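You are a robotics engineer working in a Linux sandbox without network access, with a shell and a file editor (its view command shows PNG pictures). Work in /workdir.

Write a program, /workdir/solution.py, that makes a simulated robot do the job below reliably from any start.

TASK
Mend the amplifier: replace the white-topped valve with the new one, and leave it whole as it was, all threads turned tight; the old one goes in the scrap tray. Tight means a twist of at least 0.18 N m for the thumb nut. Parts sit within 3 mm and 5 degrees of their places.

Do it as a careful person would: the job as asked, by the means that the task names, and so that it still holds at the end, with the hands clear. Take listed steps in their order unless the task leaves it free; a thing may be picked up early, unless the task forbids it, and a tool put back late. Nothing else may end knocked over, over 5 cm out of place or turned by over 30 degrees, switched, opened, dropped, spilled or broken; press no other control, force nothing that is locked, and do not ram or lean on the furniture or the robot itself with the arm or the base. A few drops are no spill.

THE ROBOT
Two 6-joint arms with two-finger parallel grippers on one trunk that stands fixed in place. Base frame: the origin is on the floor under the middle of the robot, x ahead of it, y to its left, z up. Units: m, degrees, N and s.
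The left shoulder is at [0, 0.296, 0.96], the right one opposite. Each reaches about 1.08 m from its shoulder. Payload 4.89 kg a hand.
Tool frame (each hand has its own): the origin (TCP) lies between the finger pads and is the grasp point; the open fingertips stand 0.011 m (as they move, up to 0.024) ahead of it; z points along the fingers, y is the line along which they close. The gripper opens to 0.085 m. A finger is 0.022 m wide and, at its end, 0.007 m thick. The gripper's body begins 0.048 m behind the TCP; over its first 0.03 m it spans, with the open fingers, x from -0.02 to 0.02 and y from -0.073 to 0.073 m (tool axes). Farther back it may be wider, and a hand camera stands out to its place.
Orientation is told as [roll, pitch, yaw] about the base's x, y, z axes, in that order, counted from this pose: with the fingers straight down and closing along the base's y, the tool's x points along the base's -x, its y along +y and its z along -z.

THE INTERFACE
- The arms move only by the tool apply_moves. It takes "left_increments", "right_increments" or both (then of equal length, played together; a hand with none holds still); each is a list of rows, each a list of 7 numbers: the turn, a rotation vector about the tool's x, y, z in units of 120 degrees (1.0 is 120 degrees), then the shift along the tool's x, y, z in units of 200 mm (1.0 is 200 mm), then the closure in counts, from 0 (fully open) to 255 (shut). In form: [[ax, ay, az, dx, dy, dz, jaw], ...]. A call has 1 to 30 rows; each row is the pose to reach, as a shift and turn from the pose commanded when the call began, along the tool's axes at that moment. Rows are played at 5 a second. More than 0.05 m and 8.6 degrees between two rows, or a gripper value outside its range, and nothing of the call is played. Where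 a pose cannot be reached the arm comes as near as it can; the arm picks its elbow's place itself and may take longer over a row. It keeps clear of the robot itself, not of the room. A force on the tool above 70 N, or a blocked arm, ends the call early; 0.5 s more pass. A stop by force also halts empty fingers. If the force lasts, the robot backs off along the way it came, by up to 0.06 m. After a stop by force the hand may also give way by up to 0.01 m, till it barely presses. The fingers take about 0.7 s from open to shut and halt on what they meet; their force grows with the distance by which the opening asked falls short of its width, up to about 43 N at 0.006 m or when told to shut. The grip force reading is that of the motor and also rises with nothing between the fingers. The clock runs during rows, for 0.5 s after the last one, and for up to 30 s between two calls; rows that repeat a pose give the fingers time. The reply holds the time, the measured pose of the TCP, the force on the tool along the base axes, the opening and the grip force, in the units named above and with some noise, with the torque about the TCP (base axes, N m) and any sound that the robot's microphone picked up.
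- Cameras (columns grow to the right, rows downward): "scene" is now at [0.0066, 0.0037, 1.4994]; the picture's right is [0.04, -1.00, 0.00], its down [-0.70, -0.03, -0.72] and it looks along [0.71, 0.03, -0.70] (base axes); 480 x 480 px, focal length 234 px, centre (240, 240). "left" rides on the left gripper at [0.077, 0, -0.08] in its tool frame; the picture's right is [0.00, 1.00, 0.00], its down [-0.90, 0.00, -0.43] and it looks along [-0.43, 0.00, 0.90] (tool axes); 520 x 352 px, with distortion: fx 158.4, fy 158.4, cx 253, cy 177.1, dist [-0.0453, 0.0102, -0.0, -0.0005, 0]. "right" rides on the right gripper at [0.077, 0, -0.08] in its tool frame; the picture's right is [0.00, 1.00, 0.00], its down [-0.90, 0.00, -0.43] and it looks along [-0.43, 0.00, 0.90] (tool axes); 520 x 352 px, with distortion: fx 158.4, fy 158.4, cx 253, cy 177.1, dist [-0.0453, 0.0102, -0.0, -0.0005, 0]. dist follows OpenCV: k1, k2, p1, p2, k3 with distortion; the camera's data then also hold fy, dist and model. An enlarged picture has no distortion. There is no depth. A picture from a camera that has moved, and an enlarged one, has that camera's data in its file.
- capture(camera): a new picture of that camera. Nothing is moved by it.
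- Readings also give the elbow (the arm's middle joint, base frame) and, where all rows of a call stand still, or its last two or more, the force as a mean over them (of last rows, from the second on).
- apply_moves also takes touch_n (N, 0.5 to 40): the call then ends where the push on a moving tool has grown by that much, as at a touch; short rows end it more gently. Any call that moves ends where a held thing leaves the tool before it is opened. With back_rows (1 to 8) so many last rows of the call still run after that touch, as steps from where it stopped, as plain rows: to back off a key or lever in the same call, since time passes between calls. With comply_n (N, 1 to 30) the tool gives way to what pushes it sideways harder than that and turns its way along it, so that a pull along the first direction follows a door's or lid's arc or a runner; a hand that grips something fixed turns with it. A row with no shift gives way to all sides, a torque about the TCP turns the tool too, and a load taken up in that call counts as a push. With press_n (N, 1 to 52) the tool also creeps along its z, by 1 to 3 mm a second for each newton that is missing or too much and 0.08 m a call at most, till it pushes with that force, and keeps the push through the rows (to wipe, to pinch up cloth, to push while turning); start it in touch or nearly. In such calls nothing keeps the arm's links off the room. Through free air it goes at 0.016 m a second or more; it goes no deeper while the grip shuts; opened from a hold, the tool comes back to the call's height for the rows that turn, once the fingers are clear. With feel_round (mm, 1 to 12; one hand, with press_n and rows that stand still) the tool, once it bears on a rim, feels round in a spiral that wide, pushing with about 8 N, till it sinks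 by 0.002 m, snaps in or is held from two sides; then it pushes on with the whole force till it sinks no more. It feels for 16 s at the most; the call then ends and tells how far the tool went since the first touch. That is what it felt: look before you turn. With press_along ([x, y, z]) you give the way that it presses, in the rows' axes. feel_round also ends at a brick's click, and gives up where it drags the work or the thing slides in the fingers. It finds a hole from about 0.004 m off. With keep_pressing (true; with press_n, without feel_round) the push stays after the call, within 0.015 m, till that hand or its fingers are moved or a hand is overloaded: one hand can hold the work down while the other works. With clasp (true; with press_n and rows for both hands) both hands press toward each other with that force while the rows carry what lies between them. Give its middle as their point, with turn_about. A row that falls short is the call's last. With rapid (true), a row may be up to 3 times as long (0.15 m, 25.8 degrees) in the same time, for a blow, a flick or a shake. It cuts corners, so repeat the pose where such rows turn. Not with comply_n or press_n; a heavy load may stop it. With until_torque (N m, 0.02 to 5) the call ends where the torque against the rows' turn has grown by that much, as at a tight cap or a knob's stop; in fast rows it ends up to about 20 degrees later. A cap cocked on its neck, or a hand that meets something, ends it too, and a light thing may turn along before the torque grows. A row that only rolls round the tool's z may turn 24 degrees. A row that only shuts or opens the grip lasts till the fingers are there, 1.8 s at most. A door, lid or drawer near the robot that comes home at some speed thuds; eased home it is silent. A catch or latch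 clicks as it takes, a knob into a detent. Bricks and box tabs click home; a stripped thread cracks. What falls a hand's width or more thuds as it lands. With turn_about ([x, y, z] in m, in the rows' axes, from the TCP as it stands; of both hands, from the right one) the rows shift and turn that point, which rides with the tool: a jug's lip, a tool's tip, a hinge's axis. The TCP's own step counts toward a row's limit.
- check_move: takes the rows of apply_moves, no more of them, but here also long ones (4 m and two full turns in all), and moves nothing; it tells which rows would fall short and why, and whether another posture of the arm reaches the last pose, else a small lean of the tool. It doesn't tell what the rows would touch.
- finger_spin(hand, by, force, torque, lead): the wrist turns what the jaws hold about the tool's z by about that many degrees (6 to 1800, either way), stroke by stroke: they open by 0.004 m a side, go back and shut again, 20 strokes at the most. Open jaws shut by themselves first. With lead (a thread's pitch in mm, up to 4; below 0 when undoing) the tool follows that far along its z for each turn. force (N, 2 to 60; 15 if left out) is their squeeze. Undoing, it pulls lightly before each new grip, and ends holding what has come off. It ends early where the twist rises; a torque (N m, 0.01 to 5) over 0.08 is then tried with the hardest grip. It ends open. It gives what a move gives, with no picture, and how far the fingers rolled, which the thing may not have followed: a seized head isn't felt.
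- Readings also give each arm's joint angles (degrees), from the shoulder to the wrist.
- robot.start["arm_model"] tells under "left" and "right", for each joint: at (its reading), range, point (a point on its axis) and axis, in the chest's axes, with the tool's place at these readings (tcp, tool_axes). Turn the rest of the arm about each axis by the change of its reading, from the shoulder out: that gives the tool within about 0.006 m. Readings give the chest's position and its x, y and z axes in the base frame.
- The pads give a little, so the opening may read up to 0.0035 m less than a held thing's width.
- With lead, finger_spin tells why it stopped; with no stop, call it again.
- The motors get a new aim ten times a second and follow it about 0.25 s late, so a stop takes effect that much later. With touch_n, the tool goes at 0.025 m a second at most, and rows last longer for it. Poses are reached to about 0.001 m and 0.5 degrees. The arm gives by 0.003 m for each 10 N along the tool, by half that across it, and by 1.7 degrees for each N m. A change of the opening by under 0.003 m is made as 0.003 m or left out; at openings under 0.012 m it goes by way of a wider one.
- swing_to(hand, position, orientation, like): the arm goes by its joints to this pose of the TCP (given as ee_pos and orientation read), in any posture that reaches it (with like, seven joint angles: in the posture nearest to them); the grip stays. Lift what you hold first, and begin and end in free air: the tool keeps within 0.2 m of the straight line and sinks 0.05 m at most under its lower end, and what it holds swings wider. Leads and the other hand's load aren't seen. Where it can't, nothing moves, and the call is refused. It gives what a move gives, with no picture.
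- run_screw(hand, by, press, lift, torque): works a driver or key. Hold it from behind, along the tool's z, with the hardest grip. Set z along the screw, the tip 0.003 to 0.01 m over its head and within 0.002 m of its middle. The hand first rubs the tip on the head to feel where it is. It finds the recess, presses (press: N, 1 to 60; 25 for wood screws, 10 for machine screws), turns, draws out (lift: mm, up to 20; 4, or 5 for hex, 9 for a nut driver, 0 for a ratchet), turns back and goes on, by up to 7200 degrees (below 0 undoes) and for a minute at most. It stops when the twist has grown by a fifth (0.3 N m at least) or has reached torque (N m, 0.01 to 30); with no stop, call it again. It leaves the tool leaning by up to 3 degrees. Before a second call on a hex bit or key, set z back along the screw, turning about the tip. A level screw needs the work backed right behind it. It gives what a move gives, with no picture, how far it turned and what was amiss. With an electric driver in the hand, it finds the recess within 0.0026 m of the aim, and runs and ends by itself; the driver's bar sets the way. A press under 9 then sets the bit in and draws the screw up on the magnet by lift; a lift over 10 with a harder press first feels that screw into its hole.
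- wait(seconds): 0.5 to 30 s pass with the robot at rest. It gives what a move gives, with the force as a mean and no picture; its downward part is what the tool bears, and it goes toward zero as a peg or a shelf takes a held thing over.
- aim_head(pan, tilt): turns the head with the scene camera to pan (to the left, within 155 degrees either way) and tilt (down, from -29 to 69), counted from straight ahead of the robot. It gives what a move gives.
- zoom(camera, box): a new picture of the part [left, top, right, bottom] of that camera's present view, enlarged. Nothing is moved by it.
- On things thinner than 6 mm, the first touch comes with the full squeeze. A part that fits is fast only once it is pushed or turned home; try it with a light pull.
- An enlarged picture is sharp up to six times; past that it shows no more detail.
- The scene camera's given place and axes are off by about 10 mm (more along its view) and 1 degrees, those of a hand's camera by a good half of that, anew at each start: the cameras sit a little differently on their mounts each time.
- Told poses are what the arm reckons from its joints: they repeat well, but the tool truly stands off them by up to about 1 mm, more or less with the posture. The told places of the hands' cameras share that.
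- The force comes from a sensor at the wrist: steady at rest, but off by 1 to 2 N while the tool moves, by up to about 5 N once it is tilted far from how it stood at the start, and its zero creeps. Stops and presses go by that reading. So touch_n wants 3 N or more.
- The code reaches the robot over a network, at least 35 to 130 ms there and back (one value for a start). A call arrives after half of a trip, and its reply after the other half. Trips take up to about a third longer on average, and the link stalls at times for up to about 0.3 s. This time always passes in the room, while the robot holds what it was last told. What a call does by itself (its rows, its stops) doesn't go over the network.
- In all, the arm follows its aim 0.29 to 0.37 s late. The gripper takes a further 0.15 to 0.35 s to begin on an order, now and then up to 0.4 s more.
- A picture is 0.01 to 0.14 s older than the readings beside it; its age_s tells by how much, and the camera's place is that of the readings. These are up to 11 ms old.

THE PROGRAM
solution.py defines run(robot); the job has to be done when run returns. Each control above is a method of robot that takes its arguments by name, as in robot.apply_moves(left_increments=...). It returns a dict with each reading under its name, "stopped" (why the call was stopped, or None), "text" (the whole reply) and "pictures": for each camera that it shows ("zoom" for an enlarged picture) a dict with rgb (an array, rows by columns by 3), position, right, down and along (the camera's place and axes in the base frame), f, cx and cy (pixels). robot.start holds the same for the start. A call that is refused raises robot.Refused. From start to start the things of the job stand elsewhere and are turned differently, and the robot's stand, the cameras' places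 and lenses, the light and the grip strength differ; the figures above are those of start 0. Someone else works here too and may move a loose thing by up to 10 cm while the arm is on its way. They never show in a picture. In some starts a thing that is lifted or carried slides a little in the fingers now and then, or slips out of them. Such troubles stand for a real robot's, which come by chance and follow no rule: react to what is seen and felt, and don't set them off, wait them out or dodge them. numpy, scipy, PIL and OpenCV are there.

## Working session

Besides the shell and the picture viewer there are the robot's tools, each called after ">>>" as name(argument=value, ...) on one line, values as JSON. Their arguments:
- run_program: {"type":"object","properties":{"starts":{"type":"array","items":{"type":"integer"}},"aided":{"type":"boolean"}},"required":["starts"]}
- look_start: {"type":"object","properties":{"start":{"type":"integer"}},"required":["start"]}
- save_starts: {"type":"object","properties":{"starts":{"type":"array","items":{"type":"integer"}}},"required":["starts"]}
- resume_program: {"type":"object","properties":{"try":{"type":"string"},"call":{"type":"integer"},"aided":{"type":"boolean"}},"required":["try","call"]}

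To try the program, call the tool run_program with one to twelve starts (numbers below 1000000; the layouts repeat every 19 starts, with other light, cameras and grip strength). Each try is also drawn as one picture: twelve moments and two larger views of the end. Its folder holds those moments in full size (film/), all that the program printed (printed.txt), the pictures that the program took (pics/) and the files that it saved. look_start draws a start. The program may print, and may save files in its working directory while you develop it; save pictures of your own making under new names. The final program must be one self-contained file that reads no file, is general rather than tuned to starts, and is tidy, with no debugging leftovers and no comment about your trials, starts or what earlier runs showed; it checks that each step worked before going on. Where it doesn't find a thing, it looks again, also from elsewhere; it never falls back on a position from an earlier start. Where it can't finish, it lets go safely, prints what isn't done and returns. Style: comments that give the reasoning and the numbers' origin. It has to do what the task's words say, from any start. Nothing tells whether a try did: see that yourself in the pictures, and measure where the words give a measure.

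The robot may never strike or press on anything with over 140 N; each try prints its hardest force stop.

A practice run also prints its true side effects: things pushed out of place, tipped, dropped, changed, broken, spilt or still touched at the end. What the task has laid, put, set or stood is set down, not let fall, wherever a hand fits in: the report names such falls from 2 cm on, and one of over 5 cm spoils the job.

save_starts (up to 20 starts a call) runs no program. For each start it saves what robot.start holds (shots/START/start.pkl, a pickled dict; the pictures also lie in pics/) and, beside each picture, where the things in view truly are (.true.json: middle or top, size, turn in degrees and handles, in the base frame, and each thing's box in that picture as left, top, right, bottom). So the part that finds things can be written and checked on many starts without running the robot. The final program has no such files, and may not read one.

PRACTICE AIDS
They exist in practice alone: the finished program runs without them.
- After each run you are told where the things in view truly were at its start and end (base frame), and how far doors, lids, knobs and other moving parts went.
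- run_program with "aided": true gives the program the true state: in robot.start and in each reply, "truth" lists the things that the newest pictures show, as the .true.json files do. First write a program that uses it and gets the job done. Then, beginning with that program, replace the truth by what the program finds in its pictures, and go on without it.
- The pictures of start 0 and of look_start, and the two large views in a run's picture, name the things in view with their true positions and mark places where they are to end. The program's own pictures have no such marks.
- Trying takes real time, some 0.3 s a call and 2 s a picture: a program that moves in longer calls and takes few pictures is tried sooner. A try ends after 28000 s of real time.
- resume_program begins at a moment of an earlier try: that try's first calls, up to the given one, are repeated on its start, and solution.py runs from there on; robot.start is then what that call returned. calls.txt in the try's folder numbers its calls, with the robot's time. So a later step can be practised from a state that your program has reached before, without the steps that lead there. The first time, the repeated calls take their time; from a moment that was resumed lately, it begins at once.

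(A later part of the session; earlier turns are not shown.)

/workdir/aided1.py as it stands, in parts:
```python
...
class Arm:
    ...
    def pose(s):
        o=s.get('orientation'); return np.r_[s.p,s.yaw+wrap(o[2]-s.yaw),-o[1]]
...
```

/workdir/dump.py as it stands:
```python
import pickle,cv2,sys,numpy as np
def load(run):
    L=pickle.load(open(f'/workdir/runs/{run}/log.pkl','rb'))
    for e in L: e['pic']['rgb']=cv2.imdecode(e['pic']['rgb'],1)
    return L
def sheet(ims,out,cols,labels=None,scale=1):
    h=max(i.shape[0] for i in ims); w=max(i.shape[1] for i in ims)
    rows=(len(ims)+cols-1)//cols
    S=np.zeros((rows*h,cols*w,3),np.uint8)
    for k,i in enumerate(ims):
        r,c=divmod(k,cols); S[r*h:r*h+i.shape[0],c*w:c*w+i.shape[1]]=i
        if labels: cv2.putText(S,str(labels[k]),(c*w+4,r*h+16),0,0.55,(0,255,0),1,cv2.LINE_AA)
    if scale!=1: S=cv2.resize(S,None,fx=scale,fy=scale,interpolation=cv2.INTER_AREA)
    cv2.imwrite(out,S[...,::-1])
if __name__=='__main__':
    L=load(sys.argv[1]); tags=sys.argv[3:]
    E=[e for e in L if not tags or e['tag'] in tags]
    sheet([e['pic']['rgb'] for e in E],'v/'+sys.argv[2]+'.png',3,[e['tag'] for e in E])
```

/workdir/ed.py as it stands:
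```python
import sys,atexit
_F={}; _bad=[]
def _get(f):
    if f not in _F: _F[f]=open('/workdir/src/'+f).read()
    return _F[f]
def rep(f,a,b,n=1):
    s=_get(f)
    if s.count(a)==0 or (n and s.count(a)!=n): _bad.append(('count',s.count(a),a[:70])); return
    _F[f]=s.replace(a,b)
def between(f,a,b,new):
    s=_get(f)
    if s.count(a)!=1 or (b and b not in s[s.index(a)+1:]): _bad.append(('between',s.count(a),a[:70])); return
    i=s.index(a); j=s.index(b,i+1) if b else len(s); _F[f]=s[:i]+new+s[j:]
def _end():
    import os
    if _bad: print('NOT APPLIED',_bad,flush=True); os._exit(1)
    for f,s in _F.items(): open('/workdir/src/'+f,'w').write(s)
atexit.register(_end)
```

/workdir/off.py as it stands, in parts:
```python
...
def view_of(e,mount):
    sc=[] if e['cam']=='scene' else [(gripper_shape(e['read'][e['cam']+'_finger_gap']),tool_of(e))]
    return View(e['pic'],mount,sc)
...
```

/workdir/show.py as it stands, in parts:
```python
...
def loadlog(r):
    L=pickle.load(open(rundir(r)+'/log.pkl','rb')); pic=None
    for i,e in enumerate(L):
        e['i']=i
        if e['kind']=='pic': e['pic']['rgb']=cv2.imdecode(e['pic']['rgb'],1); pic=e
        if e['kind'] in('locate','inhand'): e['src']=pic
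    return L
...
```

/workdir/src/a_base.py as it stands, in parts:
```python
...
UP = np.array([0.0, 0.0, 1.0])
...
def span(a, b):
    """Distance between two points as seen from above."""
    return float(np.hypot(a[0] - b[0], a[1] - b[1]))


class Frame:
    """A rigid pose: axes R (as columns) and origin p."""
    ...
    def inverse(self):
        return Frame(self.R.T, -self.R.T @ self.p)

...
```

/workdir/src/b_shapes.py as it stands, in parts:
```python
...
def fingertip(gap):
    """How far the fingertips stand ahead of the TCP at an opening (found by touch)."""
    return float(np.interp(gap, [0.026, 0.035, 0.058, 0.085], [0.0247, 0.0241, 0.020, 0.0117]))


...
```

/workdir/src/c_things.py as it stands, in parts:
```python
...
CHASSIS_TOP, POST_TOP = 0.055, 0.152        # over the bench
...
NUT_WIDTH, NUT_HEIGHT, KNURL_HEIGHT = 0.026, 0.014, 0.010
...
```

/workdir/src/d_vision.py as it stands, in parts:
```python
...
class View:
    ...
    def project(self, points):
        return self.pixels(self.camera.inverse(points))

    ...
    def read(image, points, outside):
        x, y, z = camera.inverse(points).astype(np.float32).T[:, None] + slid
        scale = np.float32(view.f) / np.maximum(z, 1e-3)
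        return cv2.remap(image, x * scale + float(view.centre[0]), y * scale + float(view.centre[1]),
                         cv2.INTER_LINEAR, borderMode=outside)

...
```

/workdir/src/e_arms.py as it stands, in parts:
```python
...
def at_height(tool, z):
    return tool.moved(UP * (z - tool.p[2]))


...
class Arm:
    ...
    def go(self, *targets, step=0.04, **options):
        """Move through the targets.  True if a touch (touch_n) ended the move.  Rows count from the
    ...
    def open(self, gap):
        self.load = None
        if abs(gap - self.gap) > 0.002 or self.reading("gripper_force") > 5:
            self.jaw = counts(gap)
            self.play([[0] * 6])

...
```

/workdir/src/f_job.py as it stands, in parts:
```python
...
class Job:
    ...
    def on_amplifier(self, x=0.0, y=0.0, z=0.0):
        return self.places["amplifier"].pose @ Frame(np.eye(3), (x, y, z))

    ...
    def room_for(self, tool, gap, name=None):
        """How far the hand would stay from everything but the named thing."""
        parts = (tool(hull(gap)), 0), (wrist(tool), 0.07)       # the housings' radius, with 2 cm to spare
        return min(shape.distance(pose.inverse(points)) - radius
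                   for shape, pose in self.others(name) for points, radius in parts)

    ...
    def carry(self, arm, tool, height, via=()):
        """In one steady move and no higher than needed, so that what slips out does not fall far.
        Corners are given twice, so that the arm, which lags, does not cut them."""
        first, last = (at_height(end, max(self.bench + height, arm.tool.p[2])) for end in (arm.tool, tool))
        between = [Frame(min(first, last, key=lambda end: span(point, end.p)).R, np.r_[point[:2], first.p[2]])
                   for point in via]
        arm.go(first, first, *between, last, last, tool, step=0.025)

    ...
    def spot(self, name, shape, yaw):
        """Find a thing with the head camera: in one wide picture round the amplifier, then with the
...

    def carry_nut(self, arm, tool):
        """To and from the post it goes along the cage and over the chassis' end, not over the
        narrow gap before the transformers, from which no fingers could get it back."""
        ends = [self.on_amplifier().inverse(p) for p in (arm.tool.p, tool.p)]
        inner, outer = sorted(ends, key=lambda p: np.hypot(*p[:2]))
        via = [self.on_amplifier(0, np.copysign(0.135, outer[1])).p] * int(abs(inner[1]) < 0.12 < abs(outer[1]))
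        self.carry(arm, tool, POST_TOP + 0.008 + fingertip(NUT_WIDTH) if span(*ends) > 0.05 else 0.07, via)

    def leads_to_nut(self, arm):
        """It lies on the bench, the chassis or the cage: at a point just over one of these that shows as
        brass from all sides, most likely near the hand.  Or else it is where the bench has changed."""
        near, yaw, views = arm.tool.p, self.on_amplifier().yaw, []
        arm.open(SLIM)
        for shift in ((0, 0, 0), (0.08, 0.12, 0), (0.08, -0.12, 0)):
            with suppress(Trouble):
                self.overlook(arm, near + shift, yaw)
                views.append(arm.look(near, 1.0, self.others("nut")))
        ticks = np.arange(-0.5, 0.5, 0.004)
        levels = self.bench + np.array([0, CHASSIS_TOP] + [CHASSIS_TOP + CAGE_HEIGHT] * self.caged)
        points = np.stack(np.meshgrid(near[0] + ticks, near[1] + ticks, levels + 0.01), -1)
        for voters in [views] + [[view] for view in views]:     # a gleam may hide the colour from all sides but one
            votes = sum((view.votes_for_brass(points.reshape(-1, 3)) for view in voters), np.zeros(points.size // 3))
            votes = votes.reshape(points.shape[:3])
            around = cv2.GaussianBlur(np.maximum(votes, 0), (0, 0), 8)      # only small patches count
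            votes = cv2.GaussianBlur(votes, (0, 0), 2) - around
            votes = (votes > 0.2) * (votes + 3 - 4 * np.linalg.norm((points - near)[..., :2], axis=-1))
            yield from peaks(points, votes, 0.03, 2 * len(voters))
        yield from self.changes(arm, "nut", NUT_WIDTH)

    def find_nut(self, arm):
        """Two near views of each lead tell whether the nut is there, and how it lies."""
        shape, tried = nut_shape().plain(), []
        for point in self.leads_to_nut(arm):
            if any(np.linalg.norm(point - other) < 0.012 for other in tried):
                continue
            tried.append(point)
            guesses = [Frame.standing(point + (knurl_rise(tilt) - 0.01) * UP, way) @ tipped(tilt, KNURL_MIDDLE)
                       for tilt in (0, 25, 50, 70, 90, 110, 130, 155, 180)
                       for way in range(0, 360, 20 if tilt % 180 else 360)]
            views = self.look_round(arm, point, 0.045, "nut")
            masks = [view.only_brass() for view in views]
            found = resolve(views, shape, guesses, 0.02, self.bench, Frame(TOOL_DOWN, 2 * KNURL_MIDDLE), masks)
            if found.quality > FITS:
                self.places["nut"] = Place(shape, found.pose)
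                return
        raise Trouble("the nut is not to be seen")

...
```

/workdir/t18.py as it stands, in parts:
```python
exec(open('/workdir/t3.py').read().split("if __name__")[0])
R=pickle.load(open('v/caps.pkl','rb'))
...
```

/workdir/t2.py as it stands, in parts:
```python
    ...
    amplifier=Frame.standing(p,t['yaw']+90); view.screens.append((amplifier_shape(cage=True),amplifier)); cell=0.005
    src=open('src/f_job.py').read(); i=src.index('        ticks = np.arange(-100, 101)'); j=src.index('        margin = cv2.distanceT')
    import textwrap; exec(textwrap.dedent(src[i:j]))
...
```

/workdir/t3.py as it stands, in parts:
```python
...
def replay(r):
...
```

```bash
cd /workdir && cat t3.py; cat off.py | head -40; cat inj.py
```

```text
exec(open('/workdir/mock.py').read())
import io
class U(pickle.Unpickler):
    def persistent_load(s,k): return None if k=='robot' else globals()[k]
def state(r,n=None):
    S=pickle.load(open(rundir(r)+'/state.pkl','rb')); return U(io.BytesIO(S[n or min(S)])).load()
def replay(r):
    L=loadlog(r); job=state(r)
    E=[e for e in L if e['kind']=='pic' and 'bare_wood' in e['tag']]
    arm=job.top_hand
    job.places={k:v for k,v in job.places.items() if k in('amplifier','tray','new valve')}
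    job.places['amplifier']=Place(amplifier_shape(cage=True,nut=True),job.on_amplifier())
    it=iter(E)
    def look(p,r,screens=()):
        v=view_of(next(it),arm.mount); v.screens+=list(screens); return v
    arm.look=look; arm.open=lambda g:None
    keep={}
    bw=Job.bare_wood
    def b(arm,points): keep['m']=bw(job,arm,points); return keep['m']
    job.bare_wood=b
    try: job.choose_spots(); ok=True
    except Trouble as e: ok=False
    m=cv2.cvtColor(keep['m']*255,cv2.COLOR_GRAY2RGB); A=job.on_amplifier()
    def px(p): q=A.inverse(p); return (int(q[1]/.005+100.5),int(q[0]/.005+100.5))
    if hasattr(job,'cage_spot'): cv2.polylines(m,[np.array([px(job.cage_spot((x*.028,y*.078,0))) for x,y in((1,1),(1,-1),(-1,-1),(-1,1))])],True,(255,0,0))
    if hasattr(job,'nut_spot'): cv2.circle(m,px(job.nut_spot.p),3,(0,160,0),-1)
    return ok,m[::-1,::-1].copy(),job
if __name__=='__main__':
    R=[d.split('/')[-1] for p in sys.argv[1:] for d in sorted(glob.glob('/workdir/runs/'+p+'*'))]
    out=[replay(r) for r in R]
    for r,(ok,m,job) in zip(R,out):
        A=job.on_amplifier().inverse
        print(r,ok,job.top_hand.side,[(fmt(A(getattr(job,n).p)[:2]*1000,0),round(wrap((A@getattr(job,n)).yaw))) for n in('cage_spot','nut_spot') if hasattr(job,n)])
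    sheet([cv2.resize(o[1],(402,402),interpolation=cv2.INTER_NEAREST) for o in out],'/workdir/v/a.png',4,R,0.7)
import sys; sys.path.insert(0,'/workdir')
import build, time
from dump import *
exec(compile(build.text(),'sol','exec'))
def tool_of(e):
    h=e['cam']; r=e['read']
    return Frame(Rotation.from_euler('xyz',r[h+'_orientation'],degrees=True).as_matrix()@TOOL_DOWN,r[h+'_ee_pos'])
def view_of(e,mount):
    sc=[] if e['cam']=='scene' else [(gripper_shape(e['read'][e['cam']+'_finger_gap']),tool_of(e))]
    return View(e['pic'],mount,sc)
def overlay(v,shape,pose,im=None,gamma=0.7,spots=False,scale=1):
    if im is None:
        im=(255*(v.rgb/255)**gamma).astype(np.uint8)
        if scale!=1: im=cv2.resize(im,None,fx=scale,fy=scale,interpolation=cv2.INTER_CUBIC)
    P,n=v.facing_edges(shape,pose); k=v.shows(P); u=(v.project(P)+.5)*scale-.5
    for (x,y),kk,nn in zip(u,k,n):
        if abs(x)<5000 and abs(y)<5000:
            t=np.array([nn[1],-nn[0]])*1.2
            cv2.line(im,(int((x-t[0])*16),int((y-t[1])*16)),(int((x+t[0])*16),int((y+t[1])*16)),(0,255,0) if kk else (255,0,255),1,cv2.LINE_AA,4)
    if spots:
        S=np.reshape(shape.spots,(-1,6)); S=S[~shape.hides(pose.inverse(v.camera.p),S[:,:3])]
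        for (x,y),c in zip(v.project(pose(S[:,:3]))*scale,S[:,3:]):
            if abs(x)<5000 and abs(y)<5000:
                cv2.circle(im,(int(x),int(y)),3,(0,255,255),-1); cv2.circle(im,(int(x),int(y)),2,tuple(map(float,c)),-1)
    return im
def orthov(v,pose,ex,ey,o,rx,ry,s=5,grid=10):
    xs=np.arange(rx[0],rx[1],1/s); ys=np.arange(ry[0],ry[1],1/s)
    P=pose((np.array(o)+xs[None,:,None]*np.array(ex)+ys[:,None,None]*np.array(ey))*MM)
    im=cv2.remap(v.rgb,v.project(P).astype(np.float32),None,cv2.INTER_CUBIC)
    im=(255*(np.clip(im,0,255)/255.)**0.6).astype(np.uint8)
    for g in range(-300,300,grid):
        i=int(round((g-rx[0])*s)); j=int(round((g-ry[0])*s))
        if 0<=i<len(xs): im[::4,i]=(0,255,255); cv2.putText(im,str(g),(i+1,10),0,0.35,(0,255,0))
        if 0<=j<len(ys): im[j,::4]=(0,255,255); cv2.putText(im,str(g),(1,j-1),0,0.35,(0,255,0))
    return im
def tpose(t,foot=None):
    c=t['centre']; return Frame.standing([c[0],c[1],t['foot_top_z'][0] if foot is None else foot],t['yaw']+90)
np.set_printoptions(precision=4,suppress=True,linewidth=160)
INJECT=[];SEED=1
```

```bash
cd /workdir && python3 t3.py 049_start12 049_start137 050_start13
```

```text
049_start120 True right [('[-20 -280]', 0), ('[-120 -240]', 0)]
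049_start121 True right [('[180 -240]', 30), ('[60 -220]', 0)]
049_start122 True right [('[160 -260]', 15), ('[40 -220]', 0)]
049_start123 True right [('[-40 -280]', -15), ('[-120 -180]', 0)]
049_start124 True right [('[120 -280]', 0), ('[20 -220]', 0)]
049_start125 True right [('[140 -280]', 0), ('[40 -220]', 0)]
049_start126 True right [('[60 -300]', 0), ('[-20 -220]', 0)]
049_start127 True right [('[60 -280]', 0), ('[-20 -220]', 0)]
049_start128 True right [('[140 -260]', 30), ('[40 -280]', 0)]
049_start137 True left [('[20 -280]', 0), ('[-80 -220]', 0)]
050_start130 True right [('[-20 -280]', -15), ('[-100 -200]', 0)]
050_start131 True right [('[60 -280]', 15), ('[-40 -240]', 0)]
050_start132 True right [('[-60 -320]', -15), ('[-100 -180]', 0)]
050_start133 True right [('[0 -320]', 0), ('[-80 -220]', 0)]
050_start134 True right [('[60 -280]', 0), ('[-40 -220]', 0)]
050_start135 True right [('[20 -280]', -15), ('[-60 -220]', 0)]
050_start136 True right [('[180 -260]', 15), ('[60 -220]', 0)]
050_start138 True right [('[-20 -280]', 0), ('[-120 -240]', 0)]
050_start139 True right [('[-20 -280]', 0), ('[-100 -160]', 0)]
```

View /workdir/v/a.png

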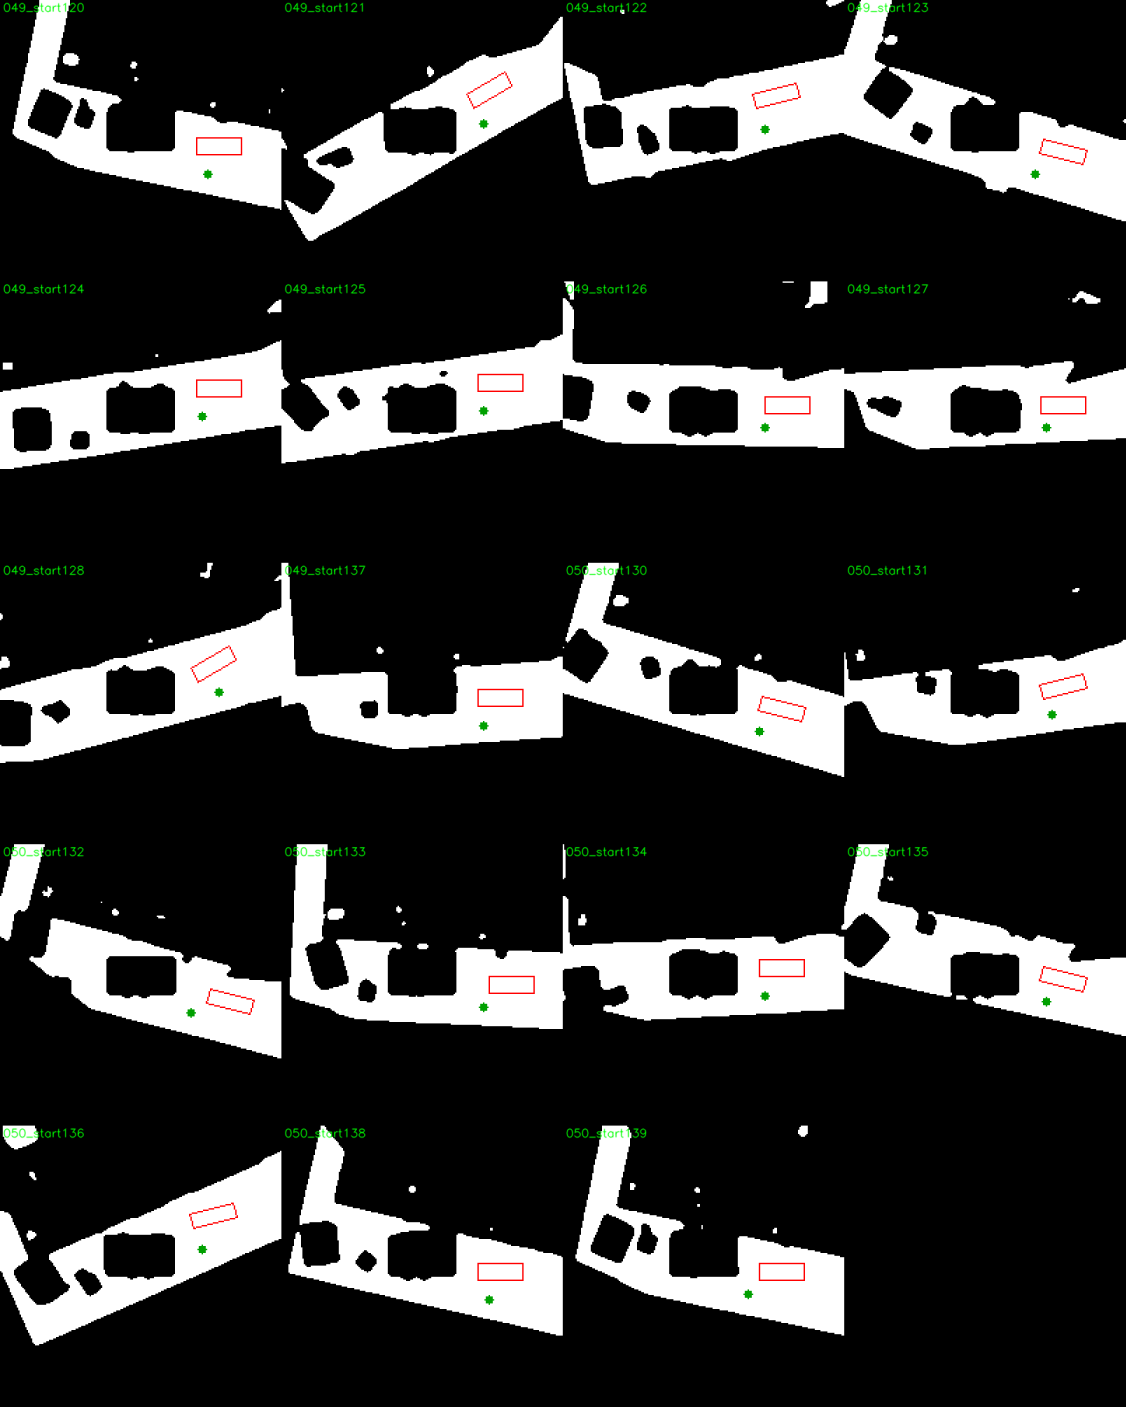

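```bash
cd /workdir && cat > p1.py <<'E'
from ed import *
between('f_job.py','''    def carry_nut(self, arm, tool):''','''    def leads_to_nut(self, arm):''','''    def carry_nut(self, arm, tool):
        """To and from the post it goes along the cage and over the chassis' end, not over the narrow
        gap before the transformers, from which no fingers could get it back.  A nut that falls from
        high up may roll, so it is low near the bench's edge, and rises from the cage's empty spot."""
        amplifier, high = self.on_amplifier(), POST_TOP + 0.008 + fingertip(NUT_WIDTH)
        inner, outer = sorted((arm.tool, tool), key=lambda end: span(end.p, amplifier.p))
        y0, y1 = (amplifier.inverse(end.p)[1] for end in (inner, outer))
        via = [amplifier((0.01, np.copysign(y, y1), high)) for y in (0.06, 0.135)] * int(abs(y0) < 0.12 < abs(y1))
        on_bare_wood = span(outer.p, self.cage_spot.p) + span(outer.p, self.nut_spot.p) < 0.22
        if via and self.caged and on_bare_wood and outer.R[2, 2] < -0.98:
            way = [at_height(inner, self.bench + high)] * 2
            way += [Frame(outer.R, point) for point in (*via, self.cage_spot.p + 0.06 * UP)]
            way += [at_height(outer, self.bench + 0.06)] * 2
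            arm.go(*way[::-1 if inner is tool else 1], tool, step=0.025)
        else:
            self.carry(arm, tool, high if span(inner.p, outer.p) > 0.05 else 0.07, via[1:])

''')
rep('f_job.py','''            if any(np.linalg.norm(point - other) < 0.012 for other in tried):
                continue
''','''            in_tray = span(point, self.places["tray"].pose.p) < 0.06       # the old valve's pins are brass, too
            if in_tray or any(np.linalg.norm(point - other) < 0.012 for other in tried):
                continue
''')
E
python3 p1.py; python3 build.py inj.py dev.py; grep -n "class Frame" -A48 src/a_base.py | head -80
```

```text
2016 lines
59:class Frame:
60-    """A rigid pose: axes R (as columns) and origin p."""
61-
62-    def __init__(self, R, p):
63-        self.R, self.p = np.array(R, float), np.array(p, float)
64-
65-    @staticmethod
66-    def standing(p, yaw):
67-        return Frame(turn(UP * np.radians(yaw)), p)
68-
69-    def __call__(self, points):
70-        return np.asarray(points) @ self.R.T + self.p
71-
72-    def __matmul__(self, other):
73-        return Frame(self.R @ other.R, self(other.p))
74-
75-    @property
76-    def inverse(self):
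77-        return Frame(self.R.T, -self.R.T @ self.p)
78-
79-    @property
80-    def yaw(self):
81-        return bearing(self.R[:, 0])
82-
83-    @property
84-    def tilt(self):
85-        return np.degrees(np.arccos(np.clip(self.R[2, 2], -1, 1)))
86-
87-    def moved(self, shift=(0, 0, 0), rotation=(0, 0, 0)):
88-        """Shifted and turned about its own origin, both told in base axes."""
89-        return Frame(turn(rotation) @ self.R, self.p + shift)
90-
91-
92-def upper_face(pose):
93-    """The direction, in its own frame, of a box's uppermost face."""
94-    return np.sign(pose.R[2]) * (np.arange(3) == np.abs(pose.R[2]).argmax())
95-
96-
97-def tipped(angle, point):
98-    """The pose that tips a thing forward (degrees, about y) and brings its point to the origin."""
99-    return Frame(turn((0, np.radians(angle), 0)), (0, 0, 0)) @ Frame(np.eye(3), -point)
```

```bash
cd /workdir && cat > p1.py <<'E'
from ed import *
between('f_job.py','''        on_bare_wood = span(outer.p, self.cage_spot.p)''','''    def leads_to_nut(self, arm):''','''        on_bare_wood = span(outer.p, self.cage_spot.p) + span(outer.p, self.nut_spot.p) < 0.22
        if via and self.caged and on_bare_wood and outer.R[2, 2] < -0.98:
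            slope = [Frame(outer.R, point) for point in np.linspace(via[1], self.cage_spot.p + 0.06 * UP, 3)]
            if all(self.room_for(pose, NUT_WIDTH, "nut") > 0.01 for pose in slope):
                way = [at_height(inner, self.bench + high)] * 2 + [Frame(outer.R, via[0]), slope[0], slope[-1]]
                way += [at_height(outer, slope[-1].p[2])] * 2
                return arm.go(*way[::-1 if inner is tool else 1], tool, step=0.025)
        self.carry(arm, tool, high if span(inner.p, outer.p) > 0.05 else 0.07, via[1:])

''')
E
python3 p1.py; python3 build.py inj.py dev.py
```

```text
2016 lines
```

>>> run_program(starts=[133,140,141,142,143,144,145,146,147,148,149,150])

```text
start 133: the program ran to its end; ended at 280 s after 130 calls; force stops 0; side effects: none; picture: runs/051_start133/film.png
truly, at the start (base frame, m): guitar amplifier middle [0.753, -0.169, 0.926], turned -87.0 degrees; valve cage middle [0.732, -0.17, 0.948], turned -87.0 degrees; brown output valve middle [0.734, -0.213, 0.934], turned -87.0 degrees; new valve middle [0.702, 0.025, 0.904], turned -98.0 degrees; thumb nut middle [0.732, -0.17, 0.998], turned -87.0 degrees; white-topped valve middle [0.73, -0.127, 0.937], turned -87.0 degrees; scrap top [0.781, 0.16, 0.854], turned -71.0 degrees
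truly, at the end (base frame, m): guitar amplifier middle [0.753, -0.169, 0.926], turned -87.0 degrees; valve cage middle [0.732, -0.17, 0.948], turned -87.0 degrees; brown output valve middle [0.734, -0.213, 0.934], turned -87.0 degrees; new valve middle [0.702, 0.025, 0.904], turned -98.0 degrees; thumb nut middle [0.663, -0.395, 0.862], turned 179.0 degrees; white-topped valve middle [0.73, -0.127, 0.937], turned -87.0 degrees; scrap top [0.781, 0.16, 0.854], turned -71.0 degrees
truly, parts that move: a string tuning key turns from -3600 (shut) to 1080 (open) degrees: 0 at the start, 0 to 0 on the way, 0 at the end; d string tuning key turns from -3600 (shut) to 1080 (open) degrees: 0 at the start, 0 to 0 on the way, 0 at the end; tuner power key slides from 0 (shut) to 2 (open) mm: -0 at the start, -0 to -0 on the way, -0 at the end; low e string tuning key turns from -3600 (shut) to 1080 (open) degrees: 0 at the start, 0 to 0 on the way, 0 at the end
145.6 take_off_nut/unscrew_nut/park_nut/carry_nut ['stopped in row 5 (right hand): the held thing left the tool; the commanded ']
GAVE UP Trouble('the nut is not to be seen') ['unscrew_nut:1398', 'put_nut_aside:1415', 'park_nut:1437', 'g:2005', 'find_nut:1494']
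Stopped, because the nut is not to be seen. Not done: take off the thumb nut; take off the cage; put the white-topped valve in the tray; fit the new valve; put the cage back; put the nut back and tighten it.
time 280.4

start 140: the program ran to its end; ended at 483 s after 243 calls; force stops 0; side effects: none; picture: runs/051_start140/film.png
truly, at the start (base frame, m): guitar amplifier middle [0.731, -0.193, 0.926], turned -120.0 degrees; valve cage middle [0.713, -0.182, 0.948], turned -120.0 degrees; brown output valve middle [0.692, -0.22, 0.934], turned -120.0 degrees; new valve middle [0.801, 0.091, 0.904], turned -100.0 degrees; thumb nut middle [0.713, -0.182, 0.998], turned -120.0 degrees; white-topped valve middle [0.735, -0.145, 0.937], turned -120.0 degrees; scrap top [0.762, 0.239, 0.854], turned -63.0 degrees
truly, at the end (base frame, m): guitar amplifier middle [0.731, -0.193, 0.926], turned -120.0 degrees; valve cage middle [0.713, -0.181, 0.948], turned -120.0 degrees; brown output valve middle [0.692, -0.22, 0.934], turned -120.0 degrees; new valve middle [0.735, -0.145, 0.937], turned -120.0 degrees; thumb nut middle [0.713, -0.182, 0.998], turned 111.0 degrees; white-topped valve middle [0.763, 0.239, 0.87], turned 117.0 degrees; scrap top [0.762, 0.239, 0.854], turned -63.0 degrees
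truly, parts that move: a string tuning key turns from -3600 (shut) to 1080 (open) degrees: 0 at the start, 0 to 0 on the way, 0 at the end; tuner power key slides from 0 (shut) to 2 (open) mm: -0 at the start, -0 to -0 on the way, -0 at the end; low e string tuning key turns from -3600 (shut) to 1080 (open) degrees: 0 at the start, 0 to 0 on the way, 0 at the end; d string tuning key turns from -3600 (shut) to 1080 (open) degrees: 0 at the start, 0 to 0 on the way, 0 at the end
The amplifier is mended.
time 482.7

start 141: the program ran to its end; ended at 475 s after 239 calls; force stops 0; side effects: none; picture: runs/051_start141/film.png
truly, at the start (base frame, m): guitar amplifier middle [0.691, -0.035, 0.926], turned -102.0 degrees; valve cage middle [0.67, -0.03, 0.948], turned -102.0 degrees; brown output valve middle [0.661, -0.073, 0.934], turned -102.0 degrees; new valve middle [0.692, 0.156, 0.904], turned -81.0 degrees; thumb nut middle [0.67, -0.03, 0.998], turned -102.0 degrees; white-topped valve middle [0.679, 0.012, 0.937], turned -102.0 degrees; scrap top [0.78, 0.294, 0.854], turned -96.0 degrees; valve holder middle [0.692, 0.156, 0.861], turned -81.0 degrees
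truly, at the end (base frame, m): guitar amplifier middle [0.691, -0.035, 0.926], turned -102.0 degrees; valve cage middle [0.67, -0.03, 0.948], turned -102.0 degrees; brown output valve middle [0.661, -0.073, 0.934], turned -102.0 degrees; new valve middle [0.679, 0.012, 0.937], turned -102.0 degrees; thumb nut middle [0.67, -0.03, 0.998], turned -124.0 degrees; white-topped valve middle [0.787, 0.294, 0.87], turned 73.0 degrees; scrap top [0.78, 0.294, 0.854], turned -96.0 degrees
truly, parts that move: d string tuning key turns from -3600 (shut) to 1080 (open) degrees: 0 at the start, 0 to 0 on the way, 0 at the end; a string tuning key turns from -3600 (shut) to 1080 (open) degrees: 0 at the start, 0 to 0 on the way, 0 at the end; tuner power key slides from 0 (shut) to 2 (open) mm: -0 at the start, -0 to -0 on the way, -0 at the end; low e string tuning key turns from -3600 (shut) to 1080 (open) degrees: 0 at the start, 0 to 0 on the way, 0 at the end
322.3 put_nut_back/start_nut/carry_nut ['stopped in row 14 (right hand): the held thing left the tool; the commanded']
The amplifier is mended.
time 475.1

start 142: the program ran to its end; ended at 420 s after 219 calls; force stops 0; side effects: none; picture: runs/051_start142/film.png
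truly, at the start (base frame, m): guitar amplifier middle [0.696, -0.061, 0.926], turned -73.0 degrees; valve cage middle [0.676, -0.067, 0.948], turned -73.0 degrees; brown output valve middle [0.689, -0.108, 0.934], turned -73.0 degrees; new valve middle [0.632, 0.154, 0.904], turned -106.0 degrees; thumb nut middle [0.676, -0.067, 0.998], turned -73.0 degrees; white-topped valve middle [0.664, -0.026, 0.937], turned -73.0 degrees; scrap top [0.728, 0.298, 0.854], turned -109.0 degrees; valve holder middle [0.632, 0.154, 0.861], turned -106.0 degrees; scrap tray middle [0.728, 0.298, 0.865], turned -109.0 degrees
truly, at the end (base frame, m): guitar amplifier middle [0.696, -0.061, 0.926], turned -73.0 degrees; valve cage middle [0.677, -0.068, 0.948], turned -73.0 degrees; brown output valve middle [0.689, -0.108, 0.934], turned -73.0 degrees; new valve middle [0.663, -0.026, 0.937], turned -73.0 degrees; thumb nut middle [0.676, -0.067, 0.998], turned -58.0 degrees; white-topped valve middle [0.728, 0.299, 0.87], turned 70.0 degrees; scrap top [0.728, 0.298, 0.854], turned -109.0 degrees
truly, parts that move: tuner power key slides from 0 (shut) to 2 (open) mm: -0 at the start, -0 to -0 on the way, -0 at the end; low e string tuning key turns from -3600 (shut) to 1080 (open) degrees: 0 at the start, 0 to 0 on the way, 0 at the end; a string tuning key turns from -3600 (shut) to 1080 (open) degrees: 0 at the start, 0 to 0 on the way, 0 at the end; d string tuning key turns from -3600 (shut) to 1080 (open) degrees: 0 at the start, 0 to 0 on the way, 0 at the end
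The amplifier is mended.
time 420.5

start 143: the program ran to its end; ended at 430 s after 219 calls; force stops 0; side effects: none; picture: runs/051_start143/film.png
truly, at the start (base frame, m): guitar amplifier middle [0.661, -0.138, 0.926], turned -99.0 degrees; valve cage middle [0.64, -0.134, 0.948], turned -99.0 degrees; brown output valve middle [0.633, -0.177, 0.934], turned -99.0 degrees; new valve middle [0.608, 0.08, 0.904], turned -100.0 degrees; thumb nut middle [0.64, -0.134, 0.998], turned -99.0 degrees; white-topped valve middle [0.647, -0.092, 0.937], turned -99.0 degrees; scrap top [0.671, 0.234, 0.854], turned -96.0 degrees
truly, at the end (base frame, m): guitar amplifier middle [0.661, -0.138, 0.926], turned -99.0 degrees; valve cage middle [0.641, -0.134, 0.948], turned -99.0 degrees; brown output valve middle [0.633, -0.177, 0.934], turned -99.0 degrees; new valve middle [0.647, -0.092, 0.937], turned -99.0 degrees; thumb nut middle [0.64, -0.134, 0.998], turned -113.0 degrees; white-topped valve middle [0.671, 0.235, 0.87], turned 73.0 degrees; scrap top [0.67, 0.234, 0.854], turned -96.0 degrees
truly, parts that move: tuner power key slides from 0 (shut) to 2 (open) mm: -0 at the start, -0 to -0 on the way, -0 at the end; low e string tuning key turns from -3600 (shut) to 1080 (open) degrees: 0 at the start, 0 to 0 on the way, 0 at the end; a string tuning key turns from -3600 (shut) to 1080 (open) degrees: 0 at the start, 0 to 0 on the way, 0 at the end; d string tuning key turns from -3600 (shut) to 1080 (open) degrees: 0 at the start, 0 to 0 on the way, 0 at the end
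The amplifier is mended.
time 429.9

start 144: the program ran to its end; ended at 488 s after 239 calls; force stops 0; side effects: none; picture: runs/051_start144/film.png
truly, at the start (base frame, m): guitar amplifier middle [0.736, -0.122, 0.926], turned -99.0 degrees; valve cage middle [0.715, -0.118, 0.948], turned -99.0 degrees; brown output valve middle [0.708, -0.161, 0.934], turned -99.0 degrees; new valve middle [0.828, 0.114, 0.904], turned -64.0 degrees; thumb nut middle [0.715, -0.118, 0.998], turned -99.0 degrees; white-topped valve middle [0.722, -0.076, 0.937], turned -99.0 degrees; scrap top [0.821, 0.272, 0.854], turned -57.0 degrees
truly, at the end (base frame, m): guitar amplifier middle [0.736, -0.122, 0.926], turned -99.0 degrees; valve cage middle [0.715, -0.119, 0.948], turned -99.0 degrees; brown output valve middle [0.708, -0.161, 0.934], turned -99.0 degrees; new valve middle [0.721, -0.076, 0.937], turned -99.0 degrees; thumb nut middle [0.715, -0.118, 0.998], turned -115.0 degrees; white-topped valve middle [0.82, 0.275, 0.87], turned 122.0 degrees; scrap top [0.821, 0.272, 0.854], turned -57.0 degrees
truly, parts that move: tuner power key slides from 0 (shut) to 2 (open) mm: -0 at the start, -0 to -0 on the way, -0 at the end; low e string tuning key turns from -3600 (shut) to 1080 (open) degrees: 0 at the start, 0 to 0 on the way, 0 at the end; a string tuning key turns from -3600 (shut) to 1080 (open) degrees: 0 at the start, 0 to 0 on the way, 0 at the end; d string tuning key turns from -3600 (shut) to 1080 (open) degrees: 0 at the start, 0 to 0 on the way, 0 at the end
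The amplifier is mended.
time 487.9

start 145: the program ran to its end; ended at 436 s after 218 calls; force stops 0; side effects: none; picture: runs/051_start145/film.png
truly, at the start (base frame, m): guitar amplifier middle [0.45, -0.125, 0.926], turned -89.0 degrees; valve cage middle [0.429, -0.125, 0.948], turned -89.0 degrees; brown output valve middle [0.43, -0.168, 0.934], turned -89.0 degrees; new valve middle [0.493, 0.102, 0.904], turned -116.0 degrees; thumb nut middle [0.429, -0.125, 0.998], turned -89.0 degrees; white-topped valve middle [0.428, -0.082, 0.937], turned -89.0 degrees; scrap top [0.5, 0.325, 0.854], turned -98.0 degrees; valve holder middle [0.493, 0.102, 0.861], turned -116.0 degrees
truly, at the end (base frame, m): guitar amplifier middle [0.45, -0.125, 0.926], turned -89.0 degrees; valve cage middle [0.429, -0.125, 0.948], turned -89.0 degrees; brown output valve middle [0.429, -0.168, 0.934], turned -89.0 degrees; new valve middle [0.428, -0.082, 0.937], turned -89.0 degrees; thumb nut middle [0.429, -0.125, 0.998], turned -124.0 degrees; white-topped valve middle [0.5, 0.325, 0.87], turned -99.0 degrees; scrap top [0.5, 0.326, 0.854], turned -98.0 degrees; scrap tray middle [0.5, 0.326, 0.865], turned -98.0 degrees
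truly, parts that move: tuner power key slides from 0 (shut) to 2 (open) mm: -0 at the start, -0 to -0 on the way, -0 at the end; a string tuning key turns from -3600 (shut) to 1080 (open) degrees: 0 at the start, 0 to 0 on the way, 0 at the end; d string tuning key turns from -3600 (shut) to 1080 (open) degrees: 0 at the start, 0 to 0 on the way, 0 at the end
The amplifier is mended.
time 435.9

start 146: the program ran to its end; ended at 171 s after 82 calls; force stops 0; side effects: va nut on the floor; picture: runs/051_start146/film.png
truly, at the start (base frame, m): guitar amplifier middle [0.551, -0.242, 0.926], turned -93.0 degrees; valve cage middle [0.53, -0.241, 0.948], turned -93.0 degrees; brown output valve middle [0.527, -0.284, 0.934], turned -93.0 degrees; new valve middle [0.601, 0.086, 0.904], turned -115.0 degrees; thumb nut middle [0.53, -0.241, 0.998], turned -93.0 degrees; white-topped valve middle [0.532, -0.198, 0.937], turned -93.0 degrees; scrap top [0.584, 0.251, 0.854], turned -76.0 degrees
truly, at the end (base frame, m): guitar amplifier middle [0.551, -0.242, 0.926], turned -93.0 degrees; valve cage middle [0.53, -0.241, 0.948], turned -93.0 degrees; brown output valve middle [0.527, -0.284, 0.934], turned -93.0 degrees; new valve middle [0.601, 0.086, 0.904], turned -115.0 degrees; thumb nut middle [-0.046, -0.853, 0.007], turned 141.0 degrees; white-topped valve middle [0.532, -0.198, 0.937], turned -93.0 degrees; scrap top [0.584, 0.251, 0.854], turned -76.0 degrees; scrap tray middle [0.584, 0.251, 0.865], turned -76.0 degrees
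truly, parts that move: tuner power key slides from 0 (shut) to 2 (open) mm: -0 at the start, -0 to -0 on the way, -0 at the end; d string tuning key turns from -3600 (shut) to 1080 (open) degrees: 0 at the start, 0 to 0 on the way, 0 at the end; low e string tuning key turns from -3600 (shut) to 1080 (open) degrees: 0 at the start, 0 to 0 on the way, 0 at the end; a string tuning key turns from -3600 (shut) to 1080 (open) degrees: 0 at the start, 0 to 0 on the way, 0 at the end
GAVE UP Trouble('nothing bears what is being set down') ['run:1904', 'take_off_nut:1378', 'unscrew_nut:1394', 'park_nut:1434', 'set_down:1167']
165.7 let_go ['heard: thud, thud']
Stopped, because nothing bears what is being set down. Not done: take off the thumb nut; take off the cage; put the white-topped valve in the tray; fit the new valve; put the cage back; put the nut back and tighten it.
time 170.4

start 147: the program ran to its end; ended at 484 s after 245 calls; force stops 0; side effects: none; picture: runs/051_start147/film.png
truly, at the start (base frame, m): guitar amplifier middle [0.67, -0.139, 0.926], turned -105.0 degrees; valve cage middle [0.65, -0.134, 0.948], turned -105.0 degrees; brown output valve middle [0.639, -0.175, 0.934], turned -105.0 degrees; new valve middle [0.7, 0.148, 0.904], turned -67.0 degrees; thumb nut middle [0.65, -0.134, 0.998], turned -105.0 degrees; white-topped valve middle [0.661, -0.092, 0.937], turned -105.0 degrees; scrap top [0.702, 0.31, 0.854], turned -107.0 degrees
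truly, at the end (base frame, m): guitar amplifier middle [0.67, -0.139, 0.926], turned -105.0 degrees; valve cage middle [0.65, -0.134, 0.948], turned -105.0 degrees; brown output valve middle [0.639, -0.175, 0.934], turned -105.0 degrees; new valve middle [0.661, -0.092, 0.937], turned -105.0 degrees; thumb nut middle [0.65, -0.134, 0.998], turned -136.0 degrees; white-topped valve middle [0.705, 0.311, 0.87], turned 72.0 degrees; scrap top [0.702, 0.31, 0.854], turned -107.0 degrees
truly, parts that move: tuner power key slides from 0 (shut) to 2 (open) mm: -0 at the start, -0 to -0 on the way, -0 at the end; low e string tuning key turns from -3600 (shut) to 1080 (open) degrees: 0 at the start, 0 to 0 on the way, 0 at the end; a string tuning key turns from -3600 (shut) to 1080 (open) degrees: 0 at the start, 0 to 0 on the way, 0 at the end; d string tuning key turns from -3600 (shut) to 1080 (open) degrees: 0 at the start, 0 to 0 on the way, 0 at the end
The amplifier is mended.
time 483.9

start 148: the program ran to its end; ended at 487 s after 239 calls; force stops 0; side effects: none; picture: runs/051_start148/film.png
truly, at the start (base frame, m): guitar amplifier middle [0.711, -0.137, 0.926], turned -103.0 degrees; valve cage middle [0.691, -0.133, 0.948], turned -103.0 degrees; brown output valve middle [0.681, -0.175, 0.934], turned -103.0 degrees; new valve middle [0.739, 0.084, 0.904], turned -89.0 degrees; thumb nut middle [0.691, -0.133, 0.998], turned -103.0 degrees; white-topped valve middle [0.7, -0.091, 0.937], turned -103.0 degrees; scrap top [0.698, 0.21, 0.854], turned -86.0 degrees; scrap tray middle [0.698, 0.21, 0.865], turned -86.0 degrees
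truly, at the end (base frame, m): guitar amplifier middle [0.711, -0.137, 0.926], turned -103.0 degrees; valve cage middle [0.691, -0.133, 0.948], turned -103.0 degrees; brown output valve middle [0.681, -0.175, 0.934], turned -103.0 degrees; new valve middle [0.7, -0.091, 0.937], turned -103.0 degrees; thumb nut middle [0.691, -0.133, 0.998], turned -147.0 degrees; white-topped valve middle [0.697, 0.209, 0.87], turned 103.0 degrees; scrap top [0.698, 0.21, 0.854], turned -86.0 degrees
truly, parts that move: tuner power key slides from 0 (shut) to 2 (open) mm: -0 at the start, -0 to -0 on the way, -0 at the end; low e string tuning key turns from -3600 (shut) to 1080 (open) degrees: 0 at the start, 0 to 0 on the way, 0 at the end; a string tuning key turns from -3600 (shut) to 1080 (open) degrees: 0 at the start, 0 to 0 on the way, 0 at the end; d string tuning key turns from -3600 (shut) to 1080 (open) degrees: 0 at the start, 0 to 0 on the way, 0 at the end
The amplifier is mended.
time 486.6

start 149: the program ran to its end; ended at 471 s after 247 calls; force stops 0; side effects: none; picture: runs/051_start149/film.png
truly, at the start (base frame, m): guitar amplifier middle [0.726, -0.029, 0.926], turned -73.0 degrees; valve cage middle [0.706, -0.035, 0.948], turned -73.0 degrees; brown output valve middle [0.718, -0.076, 0.934], turned -73.0 degrees; new valve middle [0.767, 0.179, 0.904], turned -58.0 degrees; thumb nut middle [0.706, -0.035, 0.998], turned -73.0 degrees; white-topped valve middle [0.694, 0.006, 0.937], turned -73.0 degrees; scrap top [0.737, 0.404, 0.854], turned -108.0 degrees
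truly, at the end (base frame, m): guitar amplifier middle [0.726, -0.029, 0.926], turned -73.0 degrees; valve cage middle [0.706, -0.035, 0.948], turned -73.0 degrees; brown output valve middle [0.718, -0.076, 0.934], turned -73.0 degrees; new valve middle [0.694, 0.006, 0.937], turned -73.0 degrees; thumb nut middle [0.706, -0.035, 0.998], turned -83.0 degrees; white-topped valve middle [0.739, 0.406, 0.87], turned 71.0 degrees; scrap top [0.737, 0.404, 0.854], turned -108.0 degrees
truly, parts that move: a string tuning key turns from -3600 (shut) to 1080 (open) degrees: 0 at the start, 0 to 0 on the way, 0 at the end; tuner power key slides from 0 (shut) to 2 (open) mm: -0 at the start, -0 to -0 on the way, -0 at the end; low e string tuning key turns from -3600 (shut) to 1080 (open) degrees: 0 at the start, 0 to 0 on the way, 0 at the end; d string tuning key turns from -3600 (shut) to 1080 (open) degrees: 0 at the start, 0 to 0 on the way, 0 at the end
318.3 put_nut_back/start_nut/carry_nut ['stopped in row 10 (right hand): the held thing left the tool; the commanded']
The amplifier is mended.
time 470.6

start 150: the program ran to its end; ended at 447 s after 224 calls; force stops 0; side effects: none; picture: runs/051_start150/film.png
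truly, at the start (base frame, m): guitar amplifier middle [0.704, -0.223, 0.926], turned -98.0 degrees; valve cage middle [0.683, -0.22, 0.948], turned -98.0 degrees; brown output valve middle [0.677, -0.263, 0.934], turned -98.0 degrees; new valve middle [0.773, -0.027, 0.904], turned -111.0 degrees; thumb nut middle [0.683, -0.22, 0.998], turned -98.0 degrees; white-topped valve middle [0.689, -0.178, 0.937], turned -98.0 degrees; scrap top [0.669, 0.232, 0.854], turned -71.0 degrees
truly, at the end (base frame, m): guitar amplifier middle [0.703, -0.223, 0.926], turned -98.0 degrees; valve cage middle [0.683, -0.22, 0.948], turned -98.0 degrees; brown output valve middle [0.677, -0.263, 0.934], turned -98.0 degrees; new valve middle [0.688, -0.178, 0.937], turned -98.0 degrees; thumb nut middle [0.683, -0.22, 0.998], turned -112.0 degrees; white-topped valve middle [0.664, 0.233, 0.87], turned 108.0 degrees; scrap top [0.669, 0.232, 0.854], turned -71.0 degrees
truly, parts that move: tuner power key slides from 0 (shut) to 2 (open) mm: -0 at the start, -0 to -0 on the way, -0 at the end; low e string tuning key turns from -3600 (shut) to 1080 (open) degrees: 0 at the start, 0 to 0 on the way, 0 at the end; a string tuning key turns from -3600 (shut) to 1080 (open) degrees: 0 at the start, 0 to 0 on the way, 0 at the end; d string tuning key turns from -3600 (shut) to 1080 (open) degrees: 0 at the start, 0 to 0 on the way, 0 at the end
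The amplifier is mended.
time 447.4
```

```bash
cd /workdir && python3 show.py 051_start146 all | tail -12 | cut -c1-200; python3 t3.py 051_start146; python3 - <<'E'
exec(open('/workdir/t3.py').read().split("if __name__")[0])
L=loadlog('051_start146'); E=[e for e in L if e['kind']=='pic' and 'bare_wood' in e['tag']]
ok,m,job=replay('051_start146')
print(job.nut_spot.p,job.cage_spot.p)
ims=[]
for e in E:
    v=view_of(e,job.top_hand.mount); im=e['pic']['rgb'].copy()
    for p,c in((job.nut_spot.p,(0,255,0)),(job.cage_spot.p,(255,0,0))):
        cv2.circle(im,tuple(int(x) for x in v.project(p[None])[0]),4,c,-1)
    ims.append(im)
sheet(ims+[cv2.resize(m,(352,352),interpolation=cv2.INTER_NEAREST)],'/workdir/v/a.png',3,['a','b','m'],1)
E
```

```text
88 143.0 unscrew_nut/is_threaded r n6 [529.4 -240.5 1028.6] [0.2 0.1 160.1] F[0.2 -0.3 -0.5] Tz0.02 g24.0/34 {'touch_n': 4}  
89 149.9 unscrew_nut/park_nut/carry_nut/carry r n30 [343.6 -350.5 1033.4] [0.2 -0.1 -3.3] F[0.1 -0.3 -0.2] Tz0.02 g24.0/34   
90 152.0 unscrew_nut/park_nut/carry_nut/carry r n6 [343.5 -350.0 887.0] [0.2 -0.1 -3.3] F[0.1 -0.3 -0.2] Tz0.03 g24.0/34   
91 155.4 unscrew_nut/park_nut/set_down r n13 [343.6 -350.2 862.3] [0.2 -0.1 -3.3] F[0.2 -0.9 0.2] Tz0.03 g24.0/34 {'touch_n': 3.5}  
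92 155.4 NOTE STATE 75 giveup
93 157.1 let_go l n4 [399.9 380.0 1269.7] [-0.1 0.0 0.0] F[-0.3 -0.2 0.1] Tz0.0 g85.2/0   
94 158.3 rest/travel l n2 [400.1 380.0 1220.2] [-0.1 0.1 0.0] F[-0.3 0.2 0.4] Tz0.0 g85.2/0   
95 160.0 let_go r n4 [343.9 -350.0 878.8] [0.2 -0.1 -3.3] F[0.4 -0.4 -0.5] Tz0.02 g24.0/34 {'touch_n': 3.5}  
96 164.0 let_go r n16 [343.7 -350.3 849.4] [0.2 -0.1 -3.3] F[0.6 -0.2 -0.1] Tz0.03 g24.0/34 {'touch_n': 3.5}  
97 165.7 let_go r n1 [343.7 -350.3 849.4] [0.2 -0.1 -3.3] F[0.6 0.2 0.2] Tz0.03 g36.8/0   ['heard: thud, thud']
98 167.4 let_go r n4 [343.6 -350.4 899.1] [0.2 -0.1 -3.3] F[0.0 0.0 -0.3] Tz0.0 g36.8/0   
99 170.4 rest/travel r n11 [400.7 -498.6 1220.8] [-0.2 0.1 -0.1] F[0.1 -0.3 -0.5] Tz0.0 g36.8/0   
051_start146 True right [('[80 -280]', 0), ('[-180 -120]', 0)]
[ 0.3435 -0.3503  0.8507] [ 0.5938 -0.525   0.8507]
```

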